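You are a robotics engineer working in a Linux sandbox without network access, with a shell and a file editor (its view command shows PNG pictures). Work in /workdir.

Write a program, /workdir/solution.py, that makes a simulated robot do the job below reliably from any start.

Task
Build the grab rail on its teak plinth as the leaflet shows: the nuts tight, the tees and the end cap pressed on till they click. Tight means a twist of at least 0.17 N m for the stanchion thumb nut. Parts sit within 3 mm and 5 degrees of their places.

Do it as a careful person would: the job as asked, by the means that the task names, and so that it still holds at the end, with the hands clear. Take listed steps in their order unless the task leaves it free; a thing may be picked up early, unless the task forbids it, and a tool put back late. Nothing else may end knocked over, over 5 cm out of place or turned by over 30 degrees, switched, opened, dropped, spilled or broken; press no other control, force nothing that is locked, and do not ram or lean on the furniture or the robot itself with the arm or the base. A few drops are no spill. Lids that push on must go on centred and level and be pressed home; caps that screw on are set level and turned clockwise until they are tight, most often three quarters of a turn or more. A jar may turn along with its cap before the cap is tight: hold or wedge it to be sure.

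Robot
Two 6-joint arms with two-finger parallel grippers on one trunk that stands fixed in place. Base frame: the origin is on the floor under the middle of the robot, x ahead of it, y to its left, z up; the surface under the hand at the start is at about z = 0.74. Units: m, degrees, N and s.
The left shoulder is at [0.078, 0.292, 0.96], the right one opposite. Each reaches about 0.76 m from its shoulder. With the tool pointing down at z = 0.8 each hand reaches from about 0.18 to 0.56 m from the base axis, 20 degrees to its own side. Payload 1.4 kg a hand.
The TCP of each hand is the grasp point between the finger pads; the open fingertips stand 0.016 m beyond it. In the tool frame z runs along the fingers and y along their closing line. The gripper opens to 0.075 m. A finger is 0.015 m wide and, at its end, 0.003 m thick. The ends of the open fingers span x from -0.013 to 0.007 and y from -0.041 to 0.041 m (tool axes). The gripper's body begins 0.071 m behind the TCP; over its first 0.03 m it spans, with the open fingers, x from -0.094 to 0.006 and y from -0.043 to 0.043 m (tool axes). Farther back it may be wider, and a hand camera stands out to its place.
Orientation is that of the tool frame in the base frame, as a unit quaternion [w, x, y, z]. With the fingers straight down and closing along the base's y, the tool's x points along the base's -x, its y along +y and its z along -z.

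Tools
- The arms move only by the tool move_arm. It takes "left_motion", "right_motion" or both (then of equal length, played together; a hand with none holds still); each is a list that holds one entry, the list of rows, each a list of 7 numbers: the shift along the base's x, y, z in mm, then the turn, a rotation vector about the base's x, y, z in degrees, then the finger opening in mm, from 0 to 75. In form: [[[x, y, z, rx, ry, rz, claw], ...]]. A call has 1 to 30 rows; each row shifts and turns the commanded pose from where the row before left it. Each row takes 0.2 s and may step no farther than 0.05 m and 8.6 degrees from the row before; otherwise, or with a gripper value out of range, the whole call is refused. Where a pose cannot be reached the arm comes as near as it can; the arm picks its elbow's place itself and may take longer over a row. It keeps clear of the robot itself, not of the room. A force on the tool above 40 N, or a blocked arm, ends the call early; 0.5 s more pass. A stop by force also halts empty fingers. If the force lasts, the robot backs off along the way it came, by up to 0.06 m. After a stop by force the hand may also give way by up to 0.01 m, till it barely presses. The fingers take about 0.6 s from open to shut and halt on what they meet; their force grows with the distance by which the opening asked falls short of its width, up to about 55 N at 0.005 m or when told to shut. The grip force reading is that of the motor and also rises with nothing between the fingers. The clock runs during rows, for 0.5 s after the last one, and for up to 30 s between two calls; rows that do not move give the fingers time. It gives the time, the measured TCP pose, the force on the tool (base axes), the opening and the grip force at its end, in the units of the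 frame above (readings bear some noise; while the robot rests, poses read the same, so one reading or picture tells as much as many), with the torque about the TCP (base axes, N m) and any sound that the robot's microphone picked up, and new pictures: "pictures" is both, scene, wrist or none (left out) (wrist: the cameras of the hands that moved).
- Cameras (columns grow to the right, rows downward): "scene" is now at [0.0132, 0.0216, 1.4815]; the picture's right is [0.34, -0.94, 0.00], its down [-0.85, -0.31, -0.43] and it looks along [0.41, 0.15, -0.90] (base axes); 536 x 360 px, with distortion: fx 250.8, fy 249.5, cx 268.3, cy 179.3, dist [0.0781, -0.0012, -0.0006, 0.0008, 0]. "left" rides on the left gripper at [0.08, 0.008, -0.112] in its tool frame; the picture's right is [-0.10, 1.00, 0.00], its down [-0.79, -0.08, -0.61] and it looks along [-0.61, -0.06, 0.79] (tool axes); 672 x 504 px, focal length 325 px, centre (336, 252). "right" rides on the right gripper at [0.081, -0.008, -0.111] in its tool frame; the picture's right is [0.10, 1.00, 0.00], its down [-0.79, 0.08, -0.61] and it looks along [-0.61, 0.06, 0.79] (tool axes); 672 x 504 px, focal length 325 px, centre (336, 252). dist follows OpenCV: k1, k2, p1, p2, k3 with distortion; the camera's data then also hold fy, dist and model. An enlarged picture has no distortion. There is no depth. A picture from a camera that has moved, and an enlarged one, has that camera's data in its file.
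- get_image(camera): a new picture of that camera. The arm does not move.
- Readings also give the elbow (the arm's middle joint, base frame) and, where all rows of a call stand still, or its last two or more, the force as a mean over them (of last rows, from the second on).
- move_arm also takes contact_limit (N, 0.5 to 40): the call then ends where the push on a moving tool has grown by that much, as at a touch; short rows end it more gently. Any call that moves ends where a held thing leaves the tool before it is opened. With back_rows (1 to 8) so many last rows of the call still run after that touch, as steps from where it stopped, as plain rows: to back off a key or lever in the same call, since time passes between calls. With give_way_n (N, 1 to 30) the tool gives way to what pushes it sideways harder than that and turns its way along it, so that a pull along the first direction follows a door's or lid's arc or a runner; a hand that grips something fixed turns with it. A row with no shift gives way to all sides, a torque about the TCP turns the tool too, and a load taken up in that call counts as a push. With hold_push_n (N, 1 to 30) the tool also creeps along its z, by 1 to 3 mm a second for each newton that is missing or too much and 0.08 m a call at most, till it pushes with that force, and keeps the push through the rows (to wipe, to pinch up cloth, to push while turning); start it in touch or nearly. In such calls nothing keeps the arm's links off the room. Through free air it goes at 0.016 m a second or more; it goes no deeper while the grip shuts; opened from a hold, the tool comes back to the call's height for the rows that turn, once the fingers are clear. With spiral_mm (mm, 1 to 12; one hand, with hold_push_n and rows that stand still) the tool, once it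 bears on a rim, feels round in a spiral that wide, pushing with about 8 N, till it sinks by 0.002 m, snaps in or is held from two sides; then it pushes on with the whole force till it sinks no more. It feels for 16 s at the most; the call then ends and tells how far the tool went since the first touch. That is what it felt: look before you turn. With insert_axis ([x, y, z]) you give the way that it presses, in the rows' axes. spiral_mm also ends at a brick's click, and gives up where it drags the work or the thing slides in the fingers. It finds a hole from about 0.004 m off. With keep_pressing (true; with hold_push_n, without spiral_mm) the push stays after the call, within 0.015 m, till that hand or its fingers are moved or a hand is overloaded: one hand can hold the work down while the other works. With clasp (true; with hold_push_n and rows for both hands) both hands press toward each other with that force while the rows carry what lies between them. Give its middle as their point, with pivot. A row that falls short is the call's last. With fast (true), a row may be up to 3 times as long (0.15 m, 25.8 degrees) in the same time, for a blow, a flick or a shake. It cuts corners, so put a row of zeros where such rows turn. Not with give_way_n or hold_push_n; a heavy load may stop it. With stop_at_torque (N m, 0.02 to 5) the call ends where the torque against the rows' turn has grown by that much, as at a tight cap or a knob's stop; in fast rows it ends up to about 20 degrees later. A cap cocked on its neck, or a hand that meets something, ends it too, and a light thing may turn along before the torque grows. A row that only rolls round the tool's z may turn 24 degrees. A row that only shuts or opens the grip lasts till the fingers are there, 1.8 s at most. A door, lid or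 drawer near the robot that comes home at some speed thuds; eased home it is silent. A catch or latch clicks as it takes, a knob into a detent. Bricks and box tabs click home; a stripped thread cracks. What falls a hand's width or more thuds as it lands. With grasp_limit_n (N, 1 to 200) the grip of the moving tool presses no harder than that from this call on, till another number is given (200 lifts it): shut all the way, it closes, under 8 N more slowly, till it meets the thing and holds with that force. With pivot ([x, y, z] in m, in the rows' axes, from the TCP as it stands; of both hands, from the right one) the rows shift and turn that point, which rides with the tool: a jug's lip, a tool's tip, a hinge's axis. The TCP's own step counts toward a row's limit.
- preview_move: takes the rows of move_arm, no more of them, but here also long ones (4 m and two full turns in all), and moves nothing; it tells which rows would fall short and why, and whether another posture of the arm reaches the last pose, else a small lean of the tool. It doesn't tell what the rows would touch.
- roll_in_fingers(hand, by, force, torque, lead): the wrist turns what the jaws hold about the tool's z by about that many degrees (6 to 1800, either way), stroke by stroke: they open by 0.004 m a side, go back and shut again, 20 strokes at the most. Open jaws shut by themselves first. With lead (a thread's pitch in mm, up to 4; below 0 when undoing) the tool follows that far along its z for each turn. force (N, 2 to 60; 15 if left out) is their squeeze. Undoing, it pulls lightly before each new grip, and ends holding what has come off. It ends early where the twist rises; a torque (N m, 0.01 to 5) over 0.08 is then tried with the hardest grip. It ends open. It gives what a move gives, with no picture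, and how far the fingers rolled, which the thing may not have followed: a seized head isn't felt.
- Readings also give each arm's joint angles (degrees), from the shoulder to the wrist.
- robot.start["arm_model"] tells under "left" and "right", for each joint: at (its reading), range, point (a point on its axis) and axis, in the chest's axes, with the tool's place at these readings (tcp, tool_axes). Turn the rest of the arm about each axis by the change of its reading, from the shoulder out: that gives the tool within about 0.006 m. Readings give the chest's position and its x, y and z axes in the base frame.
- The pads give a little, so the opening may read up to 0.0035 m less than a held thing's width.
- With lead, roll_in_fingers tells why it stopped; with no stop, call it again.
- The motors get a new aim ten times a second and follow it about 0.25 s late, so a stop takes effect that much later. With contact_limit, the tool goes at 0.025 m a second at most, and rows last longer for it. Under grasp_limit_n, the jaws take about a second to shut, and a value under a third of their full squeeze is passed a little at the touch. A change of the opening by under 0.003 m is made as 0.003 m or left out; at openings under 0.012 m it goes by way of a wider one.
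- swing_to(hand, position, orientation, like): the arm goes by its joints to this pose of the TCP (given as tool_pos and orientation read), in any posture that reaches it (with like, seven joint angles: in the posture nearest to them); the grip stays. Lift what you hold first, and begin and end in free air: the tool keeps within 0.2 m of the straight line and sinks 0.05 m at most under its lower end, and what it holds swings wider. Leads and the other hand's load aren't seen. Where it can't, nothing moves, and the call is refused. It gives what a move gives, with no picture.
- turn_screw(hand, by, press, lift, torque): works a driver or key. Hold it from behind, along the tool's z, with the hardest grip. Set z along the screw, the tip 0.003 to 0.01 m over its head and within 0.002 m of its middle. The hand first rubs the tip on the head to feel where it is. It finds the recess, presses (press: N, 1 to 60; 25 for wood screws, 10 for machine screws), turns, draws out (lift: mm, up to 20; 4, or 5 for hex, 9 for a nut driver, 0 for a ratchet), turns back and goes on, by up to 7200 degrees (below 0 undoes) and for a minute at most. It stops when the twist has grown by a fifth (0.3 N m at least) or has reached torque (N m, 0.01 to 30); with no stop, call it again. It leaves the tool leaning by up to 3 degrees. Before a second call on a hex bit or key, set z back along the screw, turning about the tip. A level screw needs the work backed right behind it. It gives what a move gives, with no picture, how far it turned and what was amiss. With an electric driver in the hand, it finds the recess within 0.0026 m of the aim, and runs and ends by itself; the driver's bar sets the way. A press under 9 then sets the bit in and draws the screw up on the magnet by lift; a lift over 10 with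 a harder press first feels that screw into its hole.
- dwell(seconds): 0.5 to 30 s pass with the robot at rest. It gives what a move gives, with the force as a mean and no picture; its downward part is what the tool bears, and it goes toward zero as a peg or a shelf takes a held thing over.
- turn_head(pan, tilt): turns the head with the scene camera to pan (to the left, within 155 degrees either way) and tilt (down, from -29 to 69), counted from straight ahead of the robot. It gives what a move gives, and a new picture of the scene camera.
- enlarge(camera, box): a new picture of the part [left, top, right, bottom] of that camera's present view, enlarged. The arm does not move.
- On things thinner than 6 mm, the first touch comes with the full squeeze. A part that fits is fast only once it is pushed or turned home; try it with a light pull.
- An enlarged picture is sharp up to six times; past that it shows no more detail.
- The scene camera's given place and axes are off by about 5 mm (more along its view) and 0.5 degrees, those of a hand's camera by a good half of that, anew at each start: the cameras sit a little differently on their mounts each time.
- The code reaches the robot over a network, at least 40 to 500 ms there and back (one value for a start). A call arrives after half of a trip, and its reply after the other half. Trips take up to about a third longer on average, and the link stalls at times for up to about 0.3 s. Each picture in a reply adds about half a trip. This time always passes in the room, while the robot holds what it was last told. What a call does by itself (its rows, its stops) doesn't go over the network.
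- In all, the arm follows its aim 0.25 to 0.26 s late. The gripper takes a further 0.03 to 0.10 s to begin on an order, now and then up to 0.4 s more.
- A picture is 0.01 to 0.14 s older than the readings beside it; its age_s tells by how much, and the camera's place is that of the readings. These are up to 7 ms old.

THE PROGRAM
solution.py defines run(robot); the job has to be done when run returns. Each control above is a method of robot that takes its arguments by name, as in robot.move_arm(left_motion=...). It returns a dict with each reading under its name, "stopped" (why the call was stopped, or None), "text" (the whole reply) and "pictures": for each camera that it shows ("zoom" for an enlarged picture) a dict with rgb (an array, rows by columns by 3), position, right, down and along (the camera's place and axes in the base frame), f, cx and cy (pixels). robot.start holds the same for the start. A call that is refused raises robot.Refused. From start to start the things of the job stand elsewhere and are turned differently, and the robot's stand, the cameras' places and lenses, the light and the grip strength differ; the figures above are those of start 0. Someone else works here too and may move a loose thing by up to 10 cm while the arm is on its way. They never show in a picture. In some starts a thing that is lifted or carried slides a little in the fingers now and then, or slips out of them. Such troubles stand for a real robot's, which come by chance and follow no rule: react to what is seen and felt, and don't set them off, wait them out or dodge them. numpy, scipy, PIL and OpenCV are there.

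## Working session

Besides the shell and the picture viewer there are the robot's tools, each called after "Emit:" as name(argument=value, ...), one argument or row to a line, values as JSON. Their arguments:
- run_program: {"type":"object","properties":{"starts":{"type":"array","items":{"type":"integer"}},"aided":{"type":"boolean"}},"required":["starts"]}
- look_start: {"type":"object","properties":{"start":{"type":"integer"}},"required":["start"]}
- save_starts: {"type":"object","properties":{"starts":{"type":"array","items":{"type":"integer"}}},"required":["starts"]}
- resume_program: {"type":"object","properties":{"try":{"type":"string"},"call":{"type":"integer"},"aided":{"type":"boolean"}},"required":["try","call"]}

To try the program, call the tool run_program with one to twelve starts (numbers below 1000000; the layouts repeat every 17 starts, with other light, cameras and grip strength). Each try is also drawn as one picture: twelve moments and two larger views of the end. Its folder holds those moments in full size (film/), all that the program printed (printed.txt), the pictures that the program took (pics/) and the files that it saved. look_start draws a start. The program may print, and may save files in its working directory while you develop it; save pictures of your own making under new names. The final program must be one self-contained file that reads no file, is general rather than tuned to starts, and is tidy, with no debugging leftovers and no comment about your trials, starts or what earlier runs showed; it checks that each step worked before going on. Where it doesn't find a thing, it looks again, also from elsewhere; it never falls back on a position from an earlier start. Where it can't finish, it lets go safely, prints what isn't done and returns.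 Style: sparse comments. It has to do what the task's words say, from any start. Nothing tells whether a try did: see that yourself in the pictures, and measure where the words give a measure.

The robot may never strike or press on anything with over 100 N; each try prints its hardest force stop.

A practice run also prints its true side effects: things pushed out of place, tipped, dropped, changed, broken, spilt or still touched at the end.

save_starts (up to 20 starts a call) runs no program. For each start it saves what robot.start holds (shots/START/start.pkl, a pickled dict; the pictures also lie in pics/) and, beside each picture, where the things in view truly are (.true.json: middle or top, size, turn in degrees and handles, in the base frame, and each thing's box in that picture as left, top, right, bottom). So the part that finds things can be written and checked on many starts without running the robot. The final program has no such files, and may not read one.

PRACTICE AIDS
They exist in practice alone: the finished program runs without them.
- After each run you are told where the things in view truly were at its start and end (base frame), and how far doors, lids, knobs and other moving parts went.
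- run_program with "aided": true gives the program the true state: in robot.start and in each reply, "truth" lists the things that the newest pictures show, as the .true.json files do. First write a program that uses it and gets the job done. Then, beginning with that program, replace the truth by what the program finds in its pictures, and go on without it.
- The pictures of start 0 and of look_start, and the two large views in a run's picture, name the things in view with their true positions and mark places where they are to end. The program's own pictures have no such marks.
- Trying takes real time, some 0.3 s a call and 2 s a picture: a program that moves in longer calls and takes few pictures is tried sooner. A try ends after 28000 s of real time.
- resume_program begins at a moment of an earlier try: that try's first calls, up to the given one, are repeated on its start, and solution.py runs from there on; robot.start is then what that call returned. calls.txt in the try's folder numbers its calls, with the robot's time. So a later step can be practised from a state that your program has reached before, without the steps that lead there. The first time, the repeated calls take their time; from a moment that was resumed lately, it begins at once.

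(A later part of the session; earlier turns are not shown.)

```bash
cd /workdir && wc -l src/*.py dev/*.py && cat src/a_math.py src/b_shapes.py
```

```text
    84 src/a_math.py
   111 src/b_shapes.py
   200 src/c_vision.py
   228 src/d_arm.py
   185 src/e_world.py
   147 src/f_sight.py
   227 src/g_hands.py
    25 dev/an2.py
    15 dev/bl.py
    16 dev/cal1.py
    20 dev/cal2.py
    28 dev/cal3.py
    13 dev/fing.py
    40 dev/geo1.py
    71 dev/geo2.py
    68 dev/harness.py
    28 dev/kin0.py
    12 dev/lay.py
    28 dev/off.py
    34 dev/p1.py
    28 dev/p2.py
    19 dev/p3.py
    19 dev/p4.py
    29 dev/p5.py
    35 dev/p_survey.py
    29 dev/probe_base.py
     5 dev/rest.py
    21 dev/stair.py
    56 dev/t_arm.py
    55 dev/t_arm2.py
    15 dev/t_ik.py
    24 dev/util.py
    29 dev/v.py
    22 dev/win.py
    16 dev/win2.py
     7 dev/zo.py
    13 dev/zo2.py
  2002 total
import functools
import itertools
import math

import cv2
import numpy as np
from scipy.spatial import ConvexHull
from scipy.spatial.transform import Rotation

MM = 1e-3
DEG = math.pi / 180
TABLE = 0.74
EX, EY, EZ = np.eye(3)


class Failed(Exception):
    """A step did not work."""


class Missing(Failed):
    """A thing is not where it was thought to be."""


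class Stopped(Failed):
    """The robot ended a move early."""


# ---------------------------------------------------------------- poses

def rot(v):
    return cv2.Rodrigues(np.asarray(v, float))[0]


def rotvec(R):
    return Rotation.from_matrix(R).as_rotvec()


def pose(p=(0, 0, 0), R=None):
    T = np.eye(4)
    T[:3, 3] = p
    if R is not None:
        T[:3, :3] = R
    return T


def turn(axis, degrees):
    return pose(R=rot(np.asarray(axis) * degrees * DEG))


def shift(x=0.0, y=0.0, z=0.0):
    return pose((x, y, z))


def twist(x):
    return pose(x[:3], rot(x[3:6]))


def inv(T):
    return pose(-T[:3, :3].T @ T[:3, 3], T[:3, :3].T)


def apply(T, P):
    return np.asarray(P) @ T[:3, :3].T + T[:3, 3]


def gap(A, B):
    """Shift and rotation vector, in base axes, that take pose A to pose B."""
    return np.r_[B[:3, 3] - A[:3, 3], rotvec(B[:3, :3] @ A[:3, :3].T)]


def moved(T, d):
    return pose(T[:3, 3] + d[:3], rot(d[3:]) @ T[:3, :3])


def heading(v):
    return math.degrees(math.atan2(v[1], v[0]))


def wrap(degrees, period=360):
    return (degrees + period / 2) % period - period / 2


def norm(v):
    return float(np.linalg.norm(v))


# ---------------------------------------------------------------- shapes (sizes in mm)

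class Solid:
    """A convex body; look names the look of its outline, or is None if it only hides things."""

    def __init__(self, points, look=None):
        hull = ConvexHull(points)
        self.points, self.look = hull.points[hull.vertices], look
        self.planes = np.unique(hull.equations.round(5), axis=0)
        self.faces = hull.points[hull.simplices]

    def hides(self, eye, P, margin):
        a = self.planes[:, :3] @ eye + self.planes[:, 3] - margin
        b = (P - eye) @ self.planes[:, :3].T
        t = -a / np.where(np.abs(b) < 1e-12, 1e-12, b)
        return np.maximum(np.where(b < 0, t, 0).max(1), 0) < np.minimum(np.where(b >= 0, t, 1).min(1), 1)

    def distance(self, P):
        return (P @ self.planes[:, :3].T + self.planes[:, 3]).max(-1)

    def skin(self, spacing):
        points = [self.points]
        for face in self.faces:
            n = math.ceil(np.linalg.norm(face - np.roll(face, 1, 0), axis=1).max() / (0.6 * spacing))
            points.append(np.array([(i, j, n - i - j) for i in range(n + 1) for j in range(n + 1 - i)]) @ face / n)
        points = np.vstack(points)
        return points[np.unique(np.round(points / spacing), axis=0, return_index=True)[1]]


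class Shape:
    """Convex solids, and rims: circles that show as edges from the side their normal points to."""

    def __init__(self, solids, rims=(), spacing=6 * MM):
        self.solids, self.rims, self.spacing = list(solids), list(rims), spacing
        self.points = np.vstack([solid.points for solid in self.solids])
        self.low, self.high = self.points.min(0), self.points.max(0)
        self.middle, self.radius = (self.low + self.high) / 2, norm(self.high - self.low) / 2

    def skin(self):
        return np.vstack([solid.skin(self.spacing) for solid in self.solids])


def circle(radius, z, x=0.0, y=0.0, n=32):
    a = np.arange(n) * 2 * math.pi / n
    return np.c_[x + radius * np.cos(a), y + radius * np.sin(a), np.full(n, z)] * MM


def lathe(profile, x=0.0, y=0.0, n=32):
    return np.vstack([circle(radius, z, x, y, n) for radius, z in profile])


def along_y(points):
    return points[:, [1, 2, 0]]


def box(x, y, z):
    return np.array(list(itertools.product(x, y, z))) * MM


def rounded_box(x, y, z, radius):
    ball = np.array([v for v in itertools.product((-2, -1, 0, 1, 2), repeat=3) if max(map(abs, v)) == 2], float)
    ball *= radius * MM / np.linalg.norm(ball, axis=1)[:, None]
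    inner = box(*[(a + radius, b - radius) for a, b in (x, y, z)])
    return (inner[:, None] + ball).reshape(-1, 3)


def finger(side):
    """Slices of a finger: tool z, back edge, thickness."""
    slices = [(16.5, -5, 3), (0, -22, 7), (-22, -43, 13), (-38, -62, 19), (-52, -95, 24), (-68, -95, 24)]
    return Shape([Solid(np.vstack([box((back, 7), (0, side * thick), (z,)) for z, back, thick in pair]))
                  for pair in (slices[:3], slices[2:4], slices[3:])], spacing=5 * MM)


SIDES = (1, -1)
FINGERS = [finger(side) for side in SIDES]
FINGERTIPS = box((-5, 7), (0,), (16.5,))
PALM = Shape([Solid(box((-95, 7), (-43, 43), (-90, -60))), Solid(box((-90, -68), (-16, 16), (-107, -88))),
              Solid(lathe([(30, -150), (30, -88)], -43, 0, 12))], spacing=12 * MM)
LENS = Shape([Solid(box((-12, 12), (-12, 12), (-16, 10))), Solid(box((-4, 4), (-4, 4), (-8, 0)) + np.repeat(
    [[0, 0, 0], [0.009, 0.075, 0.055]], 4, axis=0))], spacing=8 * MM)
BALL = Shape([Solid(rounded_box((-55, 55), (-55, 55), (-55, 55), 55))])

PLINTH_TOP, STUD_TOP, PAD_TOP, PLATE_TOP, POST_TOP, RAIL_HEIGHT = 23, 46, 31, 34.5, 97, 114.5
PLINTH = Shape([Solid(rounded_box((-72, 72), (-140, 140), (5, PLINTH_TOP), 3.4), 'warm')]
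               + [Solid(lathe([(3.1, PLINTH_TOP), (3.1, 44.6), (1.8, STUD_TOP)], 50 * a, 100 * b, 12), 'stud')
                  for a in SIDES for b in SIDES])
PAD = Shape([Solid(box((-66, 66), (-21, 21), (0, 8)), 'dark')], [(circle(3.75, 8, 50 * a), EZ, 'any') for a in SIDES])
STANCHION = Shape([Solid(box((-64, 64), (-19, 19), (0, 3.5)), 'any'), Solid(lathe([(11, 8.5), (11, 64), (9, 66)]), 'any'),
                   Solid(lathe([(16, 3.5), (12, 8.5)]))],
                  [(circle(3.75, 3.5, 50 * a), EZ, 'any') for a in SIDES] + [(circle(9, 66), EZ, 'any'), (circle(16, 3.5), EZ, 'any')])
NUT = Shape([Solid(lathe([(11.4, 4), (12.1, 4.7), (12.1, 13.3), (11.4, 14)]), 'gold'), Solid(lathe([(7, 0), (7, 4)]))],
            [(circle(3.2, 14), EZ, 'any')])
TEE = Shape([Solid(along_y(lathe([(15, -20), (15, 20)])), 'any'), Solid(lathe([(14.8, -35), (14.8, -14)]), 'any')],
            [(along_y(circle(12, 18.5 * a)), a * EY, 'any') for a in SIDES] + [(along_y(circle(15, 20 * a)), a * EY, 'any') for a in SIDES]
            + [(circle(11.5, -33.5), -EZ, 'any'), (circle(14.8, -35), -EZ, 'any')])
CAP = Shape([Solid(lathe([(14.5, 0), (14.5, 15.4), (12.1, 21.3), (5, 25.5)]), 'dark')])
GRIP = Shape([Solid(along_y(lathe([(16, -76), (16, 76)])), 'any')], [(along_y(circle(12.5, 74.5 * a)), a * EY, 'any') for a in SIDES])
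TUBE = Shape([Solid(along_y(lathe([(9, -262), (11, -260), (11, 0)])), 'any'),
              Solid(along_y(lathe([(14.5, 0), (14.5, 14), (12, 20), (5, 23)])), 'any')])
REST = Shape([Solid(box((-52, 52), (-100, 100), (0, 6)), 'any')]
             + [Solid(box((x - half, x + half), (55 * a - 6, 55 * a + 6), (6, top)))
                for a in SIDES for x, half, top in ((-29, 20, 26), (29, 25, 31))])
LEAFLET = Shape([Solid(np.vstack([box((-96, 96), (-210, 210), (0,)), box((0,), (-210, 210), (265,))]), 'any')])

ROBOT_PLATE = Shape([Solid(box((-70, 160), (-400, 400), (870, 893))), Solid(box((-100, 20), (-45, 45), (893, 1550)))])
# The stair's handrail and its post, from the table's near left corner.
STAIR = Shape([Solid(box((-25, 35), (25, 85), (-740, 340))),
               Solid(np.vstack([box((x,), (25, 85), (285 + 0.77 * x, 375 + 0.77 * x)) for x in (-25, 800)]))])
```

```bash
cd /workdir && cat src/c_vision.py
```

```text
# ---------------------------------------------------------------- pictures

class View:
    """A picture without distortion, and its camera's pose."""

    def __init__(self, picture):
        self.rgb = np.asarray(picture['rgb'], np.float32)
        self.f, self.centre = picture['f'], np.array([picture['cx'], picture['cy']], float)
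        axes = np.array([picture['right'], picture['down'], picture['along']], float).T
        self.pose = pose(picture['position'], Rotation.from_matrix(axes).as_matrix())
        self.size = np.array(self.rgb.shape[1::-1])

    def project(self, P):
        return P[..., :2] / np.maximum(P[..., 2:], 1e-3) * self.f + self.centre

    def inside(self, uv, margin):
        return np.all((uv >= margin) & (uv <= self.size - 1 - margin), axis=-1)

    def sample(self, uv):
        uv = uv.astype(np.float32)
        return cv2.remap(self.rgb, uv[..., 0], uv[..., 1], cv2.INTER_LINEAR, borderMode=cv2.BORDER_REPLICATE)


def overhead(views, low, high, height):
    """What cameras in one place see of a level plane, as one picture from above with a pixel per mm."""
    x, y = np.meshgrid(np.arange(low[0], high[0], MM), np.arange(high[1], low[1], -MM))
    P = np.stack([x, y, np.full(x.shape, height)], -1)
    rgb, best = np.zeros(P.shape, np.float32), np.full(x.shape, -np.inf)
    for view in views:
        uv = view.project(apply(inv(view.pose), P))
        inset = np.minimum(uv, view.size - 1 - uv).min(-1)
        rgb[inset > best] = view.sample(uv)[inset > best]
        best = np.maximum(best, inset)
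    eye = views[0].pose[:3, 3]
    top = View(dict(rgb=rgb, position=eye, right=EX, down=-EY, along=-EZ, f=(eye[2] - height) / MM,
                    cx=(eye[0] - low[0]) / MM, cy=(high[1] - eye[1]) / MM))
    top.places, top.valid = P, best > 0
    return top


def may_hide(front, front_radius, back, back_radius):
    along = np.clip(front @ back / (back @ back), 0, 1)
    return norm(front - along * back) < front_radius + along * back_radius + 5 * MM


def outline(shape, T, view, blockers, spacing):
    """Visible edge points of a shape posed at T in the camera: places, image normals, looks."""
    eye = inv(T)[:3, 3]
    chains = []
    for solid in shape.solids:
        P = apply(T, solid.points)
        if solid.look and P[:, 2].min() > 5 * MM:
            hull = cv2.convexHull(view.project(P).astype(np.float32), returnPoints=False)[:, 0]
            chains.append((solid.points[hull], solid.look, solid))
    for points, normal, look in shape.rims:
        if normal @ (eye - points[0]) > 0.25 * norm(eye - points[0]) and apply(T, points)[:, 2].min() > 5 * MM:
            chains.append((points, look, None))
    sight = apply(T, shape.middle)
    blockers = [(other, B, margin) for other, B, margin in blockers if may_hide(apply(B, other.middle), other.radius, sight, shape.radius)]
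    places, normals, looks = [np.zeros((0, 3))], [np.zeros((0, 2))], []
    for points, look, owner in chains:
        points = np.vstack([points, points[:1]])
        P = apply(T, points)
        uv = view.project(P)
        step = np.diff(uv, axis=0)
        length = np.hypot(*step.T) + 1e-9
        run = np.r_[0, np.cumsum(length)]
        at = np.arange(spacing / 2, run[-1], min(spacing, run[-1] / 24))
        i = np.searchsorted(run, at) - 1
        s = (at - run[i]) / length[i]
        s = s / P[i + 1, 2] / (s / P[i + 1, 2] + (1 - s) / P[i, 2])
        place = points[i] + s[:, None] * (points[i + 1] - points[i])
        side = np.sign(np.sum(uv[:-1, 0] * uv[1:, 1] - uv[1:, 0] * uv[:-1, 1]))
        normal = side * np.c_[step[i, 1], -step[i, 0]] / length[i, None]
        seen = view.inside(view.project(apply(T, place)), 3)
        place, normal = place[seen], normal[seen]
        seen = np.ones(len(place), bool)
        for other in shape.solids:
            if other is not owner:
                seen &= ~other.hides(eye, place, 0.3 * MM if owner else -0.3 * MM)
        for other, B, margin in blockers:
            to_other = inv(B) @ T
            for solid in other.solids:
                seen &= ~solid.hides(apply(to_other, eye), apply(to_other, place), margin)
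        places.append(place[seen])
        normals.append(normal[seen])
        looks += [look] * int(seen.sum())
    return np.vstack(places), np.vstack(normals), np.array(looks)


def edge_strength(colours, step, look):
    """How much a step in colour, from inside outward, looks like an edge with this look."""
    red, green, blue = np.moveaxis(step / (colours + 12), -1, 0)
    if look == 'warm':
        return 1.6 * (green - red)
    if look == 'gold':
        return blue - 0.6 * red - 0.4 * green
    if look == 'stud':
        return red - blue
    if look == 'dark':
        return step[..., 1] / 90
    return np.sqrt(np.mean(step ** 2, -1) / (0.5 * colours.mean(-1) + 80) ** 2 + 4 * (red - green) ** 2)


def search(top, shape, poses, reach, blockers=()):
    """Slides a shape's outline over an overhead picture; gives (score, shifted pose) for each pose."""
    reach = round(reach / MM)
    colours = cv2.GaussianBlur(top.rgb, (0, 0), 0.8)
    dy, dx = np.gradient(colours, axis=(0, 1))
    to_camera = inv(top.pose)
    blockers = [(other, to_camera @ B, margin) for other, B, margin in blockers]

    @functools.cache
    def response(look, direction):
        c, s = math.cos(direction * math.pi / 8), math.sin(direction * math.pi / 8)
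        strength = edge_strength(colours, c * dx + s * dy, look) - 0.8 * np.abs(edge_strength(colours, c * dy - s * dx, look))
        strength = np.tanh(np.maximum(strength, 0) / 0.05).astype(np.float32) * top.valid
        return np.pad(cv2.blur(cv2.dilate(strength, np.ones((2, 2))), (2, 2), anchor=(0, 0)), reach)

    found = []
    for T in poses:
        P, normals, looks = outline(shape, to_camera @ T, top, blockers, 3 + shape.radius / (25 * MM))
        uv = np.round(top.project(apply(to_camera @ T, P))).astype(int)
        directions = np.round(np.arctan2(normals[:, 1], normals[:, 0]) * 8 / math.pi).astype(int)
        score = np.zeros((2 * reach + 1,) * 2, np.float32)
        for (u, v), look, direction in zip(uv, looks, directions):
            score += response(look, direction % (8 if look == 'any' else 16))[v:v + 2 * reach + 1, u:u + 2 * reach + 1]
        v, u = np.unravel_index(score.argmax(), score.shape)
        found.append((score[v, u] / (len(uv) + 5), shift((u - reach) * MM, (reach - v) * MM) @ T))
    return sorted(found, key=lambda item: -item[0])


def find_edges(view, uv, normals, looks, reach):
    """Distance along each normal to the best edge within reach, and its weight."""
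    pitch = max(1.0, reach / 14)
    along = np.arange(-math.ceil(reach / pitch) - 3, math.ceil(reach / pitch) + 4) * pitch
    lines = uv[:, None] + along[None, :, None] * normals[:, None]
    across = normals[:, None, ::-1] * (1, -1) * pitch
    colours = sum(view.sample(lines + k * across) for k in (-2, -1, 0, 1, 2)) / 5
    colours = cv2.GaussianBlur(colours, (5, 1), 0.8)
    strength = np.zeros(colours.shape[:2])
    for look in set(looks):
        strength[looks == look] = edge_strength(colours[looks == look], np.gradient(colours[looks == look], axis=1), look)
    middle = strength[:, 1:-1]
    peak = (middle >= strength[:, :-2]) & (middle > strength[:, 2:]) & (np.abs(along[1:-1]) <= reach + 0.5)
    score = np.where(peak, np.sqrt(np.maximum(middle, 0)), 0) * np.exp(-0.5 * (along[1:-1] / reach) ** 2)
    best, rows = score.argmax(1) + 1, np.arange(len(uv))
    a, b, c = (strength[rows, best + k] for k in (-1, 0, 1))
    offset = along[best] + pitch * np.clip(0.5 * (a - c) / np.minimum(a - 2 * b + c, -1e-9), -0.5, 0.5)
    return offset, np.clip(b / 0.04 - 0.25, 0, 1) * (score.max(1) > 0)


class Fit:
    """Shifts and turns a frame, within given spreads, until its shapes' outlines lie on a picture's edges.

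    parts: (shape, pose in the frame). blockers: (shape, pose, margin) of what may hide them."""

    def __init__(self, view, frame, parts, spread, reaches, blockers=()):
        self.view, self.first, self.parts, self.spread = view, inv(view.pose) @ frame, parts, np.asarray(spread, float)
        self.blockers = [(shape, inv(view.pose) @ T, margin) for shape, T, margin in blockers]
        self.x = np.zeros(6)
        for reach in reaches:
            self.match(reach * MM)
            self.solve()
        self.seen = self.first @ twist(self.x)
        self.pose = view.pose @ self.seen

    def match(self, reach):
        frame, found = self.first @ twist(self.x), []
        for k, (shape, T) in enumerate(self.parts):
            others = [(other, frame @ B, -0.5 * MM) for i, (other, B) in enumerate(self.parts) if i != k]
            P, normals, looks = outline(shape, frame @ T, self.view, self.blockers + others, 3 + shape.radius / (35 * MM))
            found.append((apply(T, P), normals, looks))
        self.points, self.normals, looks = (np.concatenate(item) for item in zip(*found))
        self.target, self.weight, self.scale = np.zeros(0), np.zeros(0), 1.0
        if len(looks):
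            seen = apply(frame, self.points)
            pixels = max(2.2, reach * self.view.f / np.median(seen[:, 2]))
            uv = self.view.project(seen)
            offset, self.weight = find_edges(self.view, uv, self.normals, looks, pixels)
            self.target, self.scale = np.sum(uv * self.normals, 1) + offset, max(0.6, pixels / 4)

    def errors(self, x):
        return np.sum(self.view.project(apply(self.first @ twist(x), self.points)) * self.normals, 1) - self.target

    def solve(self):
        error = self.errors(self.x)
        J = np.array([(self.errors(self.x + d) - error) / 1e-3 for d in np.diag(self.spread * 1e-3)]).T
        step = np.zeros(6)
        for loose in (3, 2, 1.4, 1, 1, 1):
            # Neighbouring edge points err together, so each counts as a part of one measurement.
            w = 0.25 * self.weight / (1 + ((error + J @ step) / (self.scale * loose)) ** 2) ** 2 / self.scale ** 2
            H = J.T @ (J * w[:, None]) + np.eye(6)
            step = -np.linalg.solve(H, J.T @ (w * error) + self.x / self.spread)
        self.x = self.x + step * self.spread
        self.covariance = np.linalg.inv(H) * np.outer(self.spread, self.spread)
        self.count = float(np.sum(self.weight * (np.abs(error + J @ step) < 2 * self.scale)))
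        self.share = self.count / (len(error) + 5)
```

```bash
cd /workdir && cat src/d_arm.py
```

```text
# ---------------------------------------------------------------- arms

JOINTS = [0, 1, 3, 4, 5, 6]
UPRIGHT = np.array([0, 0, 90, 90, 90, 0]) * DEG
STIFFNESS = np.array([80, 80, 80, 20, 15, 15])
DEAD_BAND = np.array([0.27, 0.68, 0.55, 0.42, 0.3, 0.36]) * DEG
# Calibration of an arm: joint offsets, joint play, sag under load, camera mount, arm base.
CALIBRATION = np.r_[[0] * 6, np.array([0.2, 0.1, 0.1, 0.1, 0.12, 0.14]) * DEG, np.array([0.03, 0.03, 0.4]) * DEG, [0] * 12]
CALIBRATION_SPREAD = np.r_[[2 * DEG] * 6, [0.08 * DEG] * 6, np.array([0.06, 0.06, 0.3]) * DEG,
                           [2.5 * MM] * 3, [0.3 * DEG] * 3, [1.5 * MM] * 3, [0.2 * DEG] * 3]


def from_quaternion(w, x, y, z):
    return Rotation.from_quat([x, y, z, w]).as_matrix()


class Arm:
    """Kinematics of one arm. Joint angles are those that the motors read; poses are true ones."""

    def __init__(self, name, start):
        model, chest = start['arm_model'][name], np.array(start['chest position'])
        self.name = name
        self.limits = np.radians(model['range'])[JOINTS].T
        self.set_zero(np.radians(model['at'])[JOINTS], np.array(model['axis'])[JOINTS], np.array(model['point'])[JOINTS] + chest,
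                      pose(model['tcp'] + chest, Rotation.from_matrix(np.array(model['tool_axes']).T).as_matrix()))
        self.mount = inv(self.home) @ View(start['pictures'][name]).pose
        self.q = self.zero
        home, axes, points = self.chain(UPRIGHT)
        self.set_zero(UPRIGHT, axes, points, home)
        self.calibration = CALIBRATION.copy()
        self.aim, self.in_step = self.q.copy(), False
        self.motion = np.zeros(6)
        self.claw, self.width = 75.0, start[name + '_width'] / MM
        self.force, self.torque = np.zeros(3), np.zeros(3)
        self.load = None

    def set_zero(self, zero, axes, points, home):
        self.zero, self.axes, self.points, self.home = zero, axes / np.linalg.norm(axes, axis=1)[:, None], points, home
        self.screws = np.zeros((6, 4, 4))
        for screw, axis, point in zip(self.screws, self.axes, points):
            screw[:3, :3], screw[:3, 3] = np.cross(np.eye(3), axis), np.cross(point, axis)
        self.wrist = np.r_[points[5, :2], points[4, 2]]

    def chain(self, q):
        """Tool pose, joint axes and joint points of an ideal arm."""
        angle = (q - self.zero)[..., None, None]
        steps = np.eye(4) + np.sin(angle) * self.screws + (1 - np.cos(angle)) * (self.screws @ self.screws)
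        for i in range(1, 6):
            steps[..., i, :, :] = steps[..., i - 1, :, :] @ steps[..., i, :, :]
        axes = (steps[..., :3, :3] @ self.axes[..., None])[..., 0]
        points = (steps[..., :3, :3] @ self.points[..., None])[..., 0] + steps[..., :3, 3]
        return steps[..., 5, :, :] @ self.home, axes, points

    def jacobian(self, q, point):
        _, axes, points = self.chain(q)
        return np.vstack([np.cross(axes, point - points).T, axes.T])

    def bend(self, q, motion, calibration):
        """True minus read joint angles."""
        T, axes, points = self.chain(q + calibration[:6])
        masses = [(1.3, (points[..., 1, :] + points[..., 2, :]) / 2), (1.0, (points[..., 2, :] + points[..., 3, :]) / 2),
                  (0.45, points[..., 4, :]), (0.4, points[..., 5, :]), (0.6, points[..., 5, :] + 0.04 * T[..., :3, 2])]
        torque = np.zeros(q.shape)
        for last, (mass, centre) in enumerate(masses, 2):
            arm = centre[..., None, :] - points
            torque[..., :last] += 9.8 * mass * (axes[..., 1] * arm[..., 0] - axes[..., 0] * arm[..., 1])[..., :last]
        sag = np.r_[0, calibration[12:15], calibration[14], 0]
        return calibration[:6] + calibration[6:12] * np.clip(torque / 0.12 - motion, -1, 1) + sag * torque

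    def true_chain(self, q, motion=0.0, calibration=None):
        calibration = self.calibration if calibration is None else calibration
        T, _, points = self.chain(q + self.bend(q, motion, calibration))
        base = shift(*self.points[0]) @ twist(calibration[21:]) @ shift(*-self.points[0])
        return base @ T, apply(base, points)

    def tool(self):
        return self.true_chain(self.q, self.motion)[0]

    def camera_mount(self, calibration=None):
        return self.mount @ twist((self.calibration if calibration is None else calibration)[15:21])

    def camera(self, calibration=None):
        return self.true_chain(self.q, self.motion, calibration)[0] @ self.camera_mount(calibration)

    def solve(self, T, motion=0.0):
        """Joint angles for tool poses; NaN where the arm is too short."""
        T = shift(*self.points[0]) @ inv(twist(self.calibration[21:])) @ shift(*-self.points[0]) @ T @ inv(self.home)
        wrist = T[..., :3, :3] @ self.wrist + T[..., :3, 3] - self.points[0]
        azimuth = np.arctan2(wrist[..., 1], wrist[..., 0])
        rows = (T[..., 0, :3] + 1j * T[..., 1, :3]) * np.exp(-1j * azimuth)[..., None]
        R = np.stack([rows.real, rows.imag, T[..., 2, :3]], -2)
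        pitch, lean = np.arctan2(R[..., 0, 2], R[..., 2, 2]), -np.arcsin(np.clip(R[..., 1, 2], -1, 1))
        roll = np.arctan2(R[..., 1, 0], R[..., 1, 1])
        # In the arm's plane, points are complex numbers: height + i * reach.
        shoulder, elbow, knuckle, end = ((p - self.points[0]) @ (1j, 0, 1) for p in (*self.points[1:4], self.wrist))
        span = wrist[..., 2] + 1j * np.hypot(wrist[..., 0], wrist[..., 1]) - (end - knuckle) * np.exp(1j * pitch) - shoulder
        upper, fore = elbow - shoulder, knuckle - elbow
        cosine = (abs(span) ** 2 - abs(upper) ** 2 - abs(fore) ** 2) / (2 * abs(upper) * abs(fore))
        fold = np.arccos(np.where(abs(cosine) < 1, cosine, np.nan)) - np.angle(fore / upper)
        lift = np.angle(span * np.conj(upper + fore * np.exp(1j * fold)))
        q = UPRIGHT + np.stack([azimuth * self.axes[0, 2], lift, fold, wrap(pitch - lift - fold, 2 * math.pi),
                                lean * self.axes[4, 0], roll * self.axes[5, 2]], -1)
        return q - self.bend(q - self.calibration[:6], motion, self.calibration)

    def room(self, q):
        """Degrees left to the nearest joint limit or to a stretched elbow."""
        low = np.r_[self.limits[0, :2], 17 * DEG, self.limits[0, 3:]]
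        return np.nan_to_num(np.minimum(q - low, self.limits[1] - q).min(-1) / DEG, nan=-99)

    def read(self, reply):
        q = np.radians(reply[self.name + '_joint angles'])[JOINTS]
        T = self.chain(q)[0]
        weight = np.repeat([1 / (0.1 * MM), 1 / (0.04 * DEG)], 3)
        J = self.jacobian(q, T[:3, 3]) * weight[:, None]
        error = gap(T, pose(reply[self.name + '_tool_pos'], from_quaternion(*reply[self.name + '_orientation']))) * weight
        self.follow(q + np.linalg.solve(J.T @ J + np.eye(6) / (0.03 * DEG) ** 2, J.T @ error))
        self.width = reply[self.name + '_width'] / MM
        self.force, self.torque = np.array(reply[self.name + '_ft_force']), np.array(reply[self.name + '_ft_torque'])

    def follow(self, q):
        """Keeps track of the side of its play on which each joint lies."""
        self.motion = np.clip(self.motion + (q - self.q) / np.maximum(self.calibration[6:12], 0.05 * DEG), -1, 1)
        self.q = q

    def middle(self):
        """The angles that give the present pose with each joint in the middle of its play."""
        return self.q + self.bend(self.q, self.motion, self.calibration) - self.bend(self.q, 0.0, self.calibration)

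    def lead(self, path):
        """Aims that make the joints follow a path, in spite of friction and play."""
        start = self.middle()
        side, last, sides = np.zeros(6), start, []
        for q in path:
            side = np.where(np.abs(q - last) > 0.04 * DEG, np.sign(q - last), side)
            last = np.where(np.abs(q - last) > 0.04 * DEG, q, last)
            sides.append(side)
        sides = np.array(sides)
        if np.abs(path - start).max() > 1.5 * DEG:
            band = DEAD_BAND
        else:
            band = np.clip((self.aim - self.q) * sides, 0.8 * DEAD_BAND, 1.6 * DEAD_BAND)
        aims = path + self.bend(path, 0.0, self.calibration) - self.bend(path, sides, self.calibration) + sides * band
        return np.where(sides == 0, self.q + np.clip(self.aim - self.q, -DEAD_BAND, DEAD_BAND), aims)

    def steps(self, waypoints, length, angle):
        """Joint waypoints cut into steps of at most this many mm and degrees."""
        path = []
        for a, b in zip(waypoints[:-1], waypoints[1:]):
            T = self.chain(np.linspace(a, b, 9))[0]
            moves = np.array([gap(A, B) for A, B in zip(T[:-1], T[1:])])
            count = max(8 * np.linalg.norm(moves[:, :3], axis=1).max() / (length * MM),
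                        8 * np.linalg.norm(moves[:, 3:], axis=1).max() / (angle * DEG), np.abs(b - a).max() / (1.6 * angle * DEG))
            path += list(np.linspace(a, b, math.ceil(count + 1e-6) + 1)[1:])


class Body:
    """The calls to the robot, with both arms' readings and commanded poses kept up to date."""

    def __init__(self, robot):
        self.robot = robot
        self.arms = self.left, self.right = Arm('left', robot.start), Arm('right', robot.start)
        self.heard = ''
        self.heed(robot.start)

    def heed(self, reply):
        for arm in self.arms:
            arm.read(reply)
        self.heard += ' '.join(line for line in reply['text'].splitlines() if line.startswith(('sound', 'heard')))
        return reply

    def rows(self, arm, aims):
        T = arm.chain(np.vstack([arm.aim, aims[:, :6]]))[0]
        return np.c_[[gap(A, B) / np.repeat([MM, DEG], 3) for A, B in zip(T[:-1], T[1:])], aims[:, 6]]

    def fit_rows(self, aims, stride):
        """Gives the arms' rows an opening, makes them equal in number, and splits those that are too long."""
        count = max(map(len, aims.values()))
        aims = {arm: np.vstack([rows] + [rows[-1]] * (count - len(rows))) for arm, rows in aims.items()}
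        aims = {arm: rows if rows.shape[1] > 6 else np.c_[rows, [arm.claw] * count] for arm, rows in aims.items()}
        rows = np.array([self.rows(arm, rows) for arm, rows in aims.items()]) / stride
        size = np.maximum(np.linalg.norm(rows[..., :3], axis=-1) / 48, np.linalg.norm(rows[..., 3:6], axis=-1) / 8.3).max(0)
        at = np.concatenate([k + np.linspace(0, 1, int(n) + 2)[1:] for k, n in enumerate(size)])
        return {arm: np.array([np.interp(at, np.arange(count + 1), column) for column in np.vstack([[*arm.aim, rows[0, 6]], rows]).T]).T
                for arm, rows in aims.items()}, len(at)

    def play(self, aims, **options):
        """Sends each arm's rows of aims (six angles, perhaps an opening); raises Stopped if the robot ends the call early."""
        aims, count = self.fit_rows(aims, 3 if options.get('fast') else 1)
        for first in range(0, count, 30):
            part = {arm: rows[first:first + 30] for arm, rows in aims.items()}
            reply = self.robot.move_arm(**{arm.name + '_motion': [self.rows(arm, rows).tolist()] for arm, rows in part.items()}, **options)
            for arm, rows in part.items():
                arm.claw = rows[-1, 6]
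                if not reply['stopped']:
                    for aim in rows[:-1, :6] if np.abs(rows[:, :6] - arm.q).max() > 3 * DEG else []:
                        arm.follow(aim)
                    arm.aim = rows[-1, :6]
            self.heed(reply)
            if reply['stopped']:
                for arm in part:
                    arm.aim, arm.in_step = arm.q.copy(), False
                raise Stopped(reply['stopped'])
        return reply

    def regain_step(self, arm):
        """Makes the commanded pose known again."""
        T = arm.chain(arm.q)[0]
        x, y, z, w = Rotation.from_matrix(T[:3, :3]).as_quat()
        arm.aim = arm.q.copy()
        self.heed(self.robot.swing_to(hand=arm.name, position=T[:3, 3].tolist(), orientation=[w, x, y, z]))
        arm.in_step = True

    def follow(self, arm, waypoints, length=42, angle=7, rest=0):
        path = arm.steps([arm.middle(), *waypoints], length, angle)
        aims = arm.lead(path)
        return self.play({arm: np.vstack([aims] + [aims[-1]] * rest)})

    def look(self, arm):
        view = View(self.robot.get_image(camera=arm.name)['pictures'][arm.name])
        T = view.pose @ inv(arm.mount)
        now = arm.chain(arm.q)[0]
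        J = arm.jacobian(arm.q, now[:3, 3])
        arm.follow(arm.q + np.linalg.solve(J.T @ J + 1e-4 * np.eye(6), J.T @ gap(now, T)))
        view.pose = arm.camera()
        return view
```

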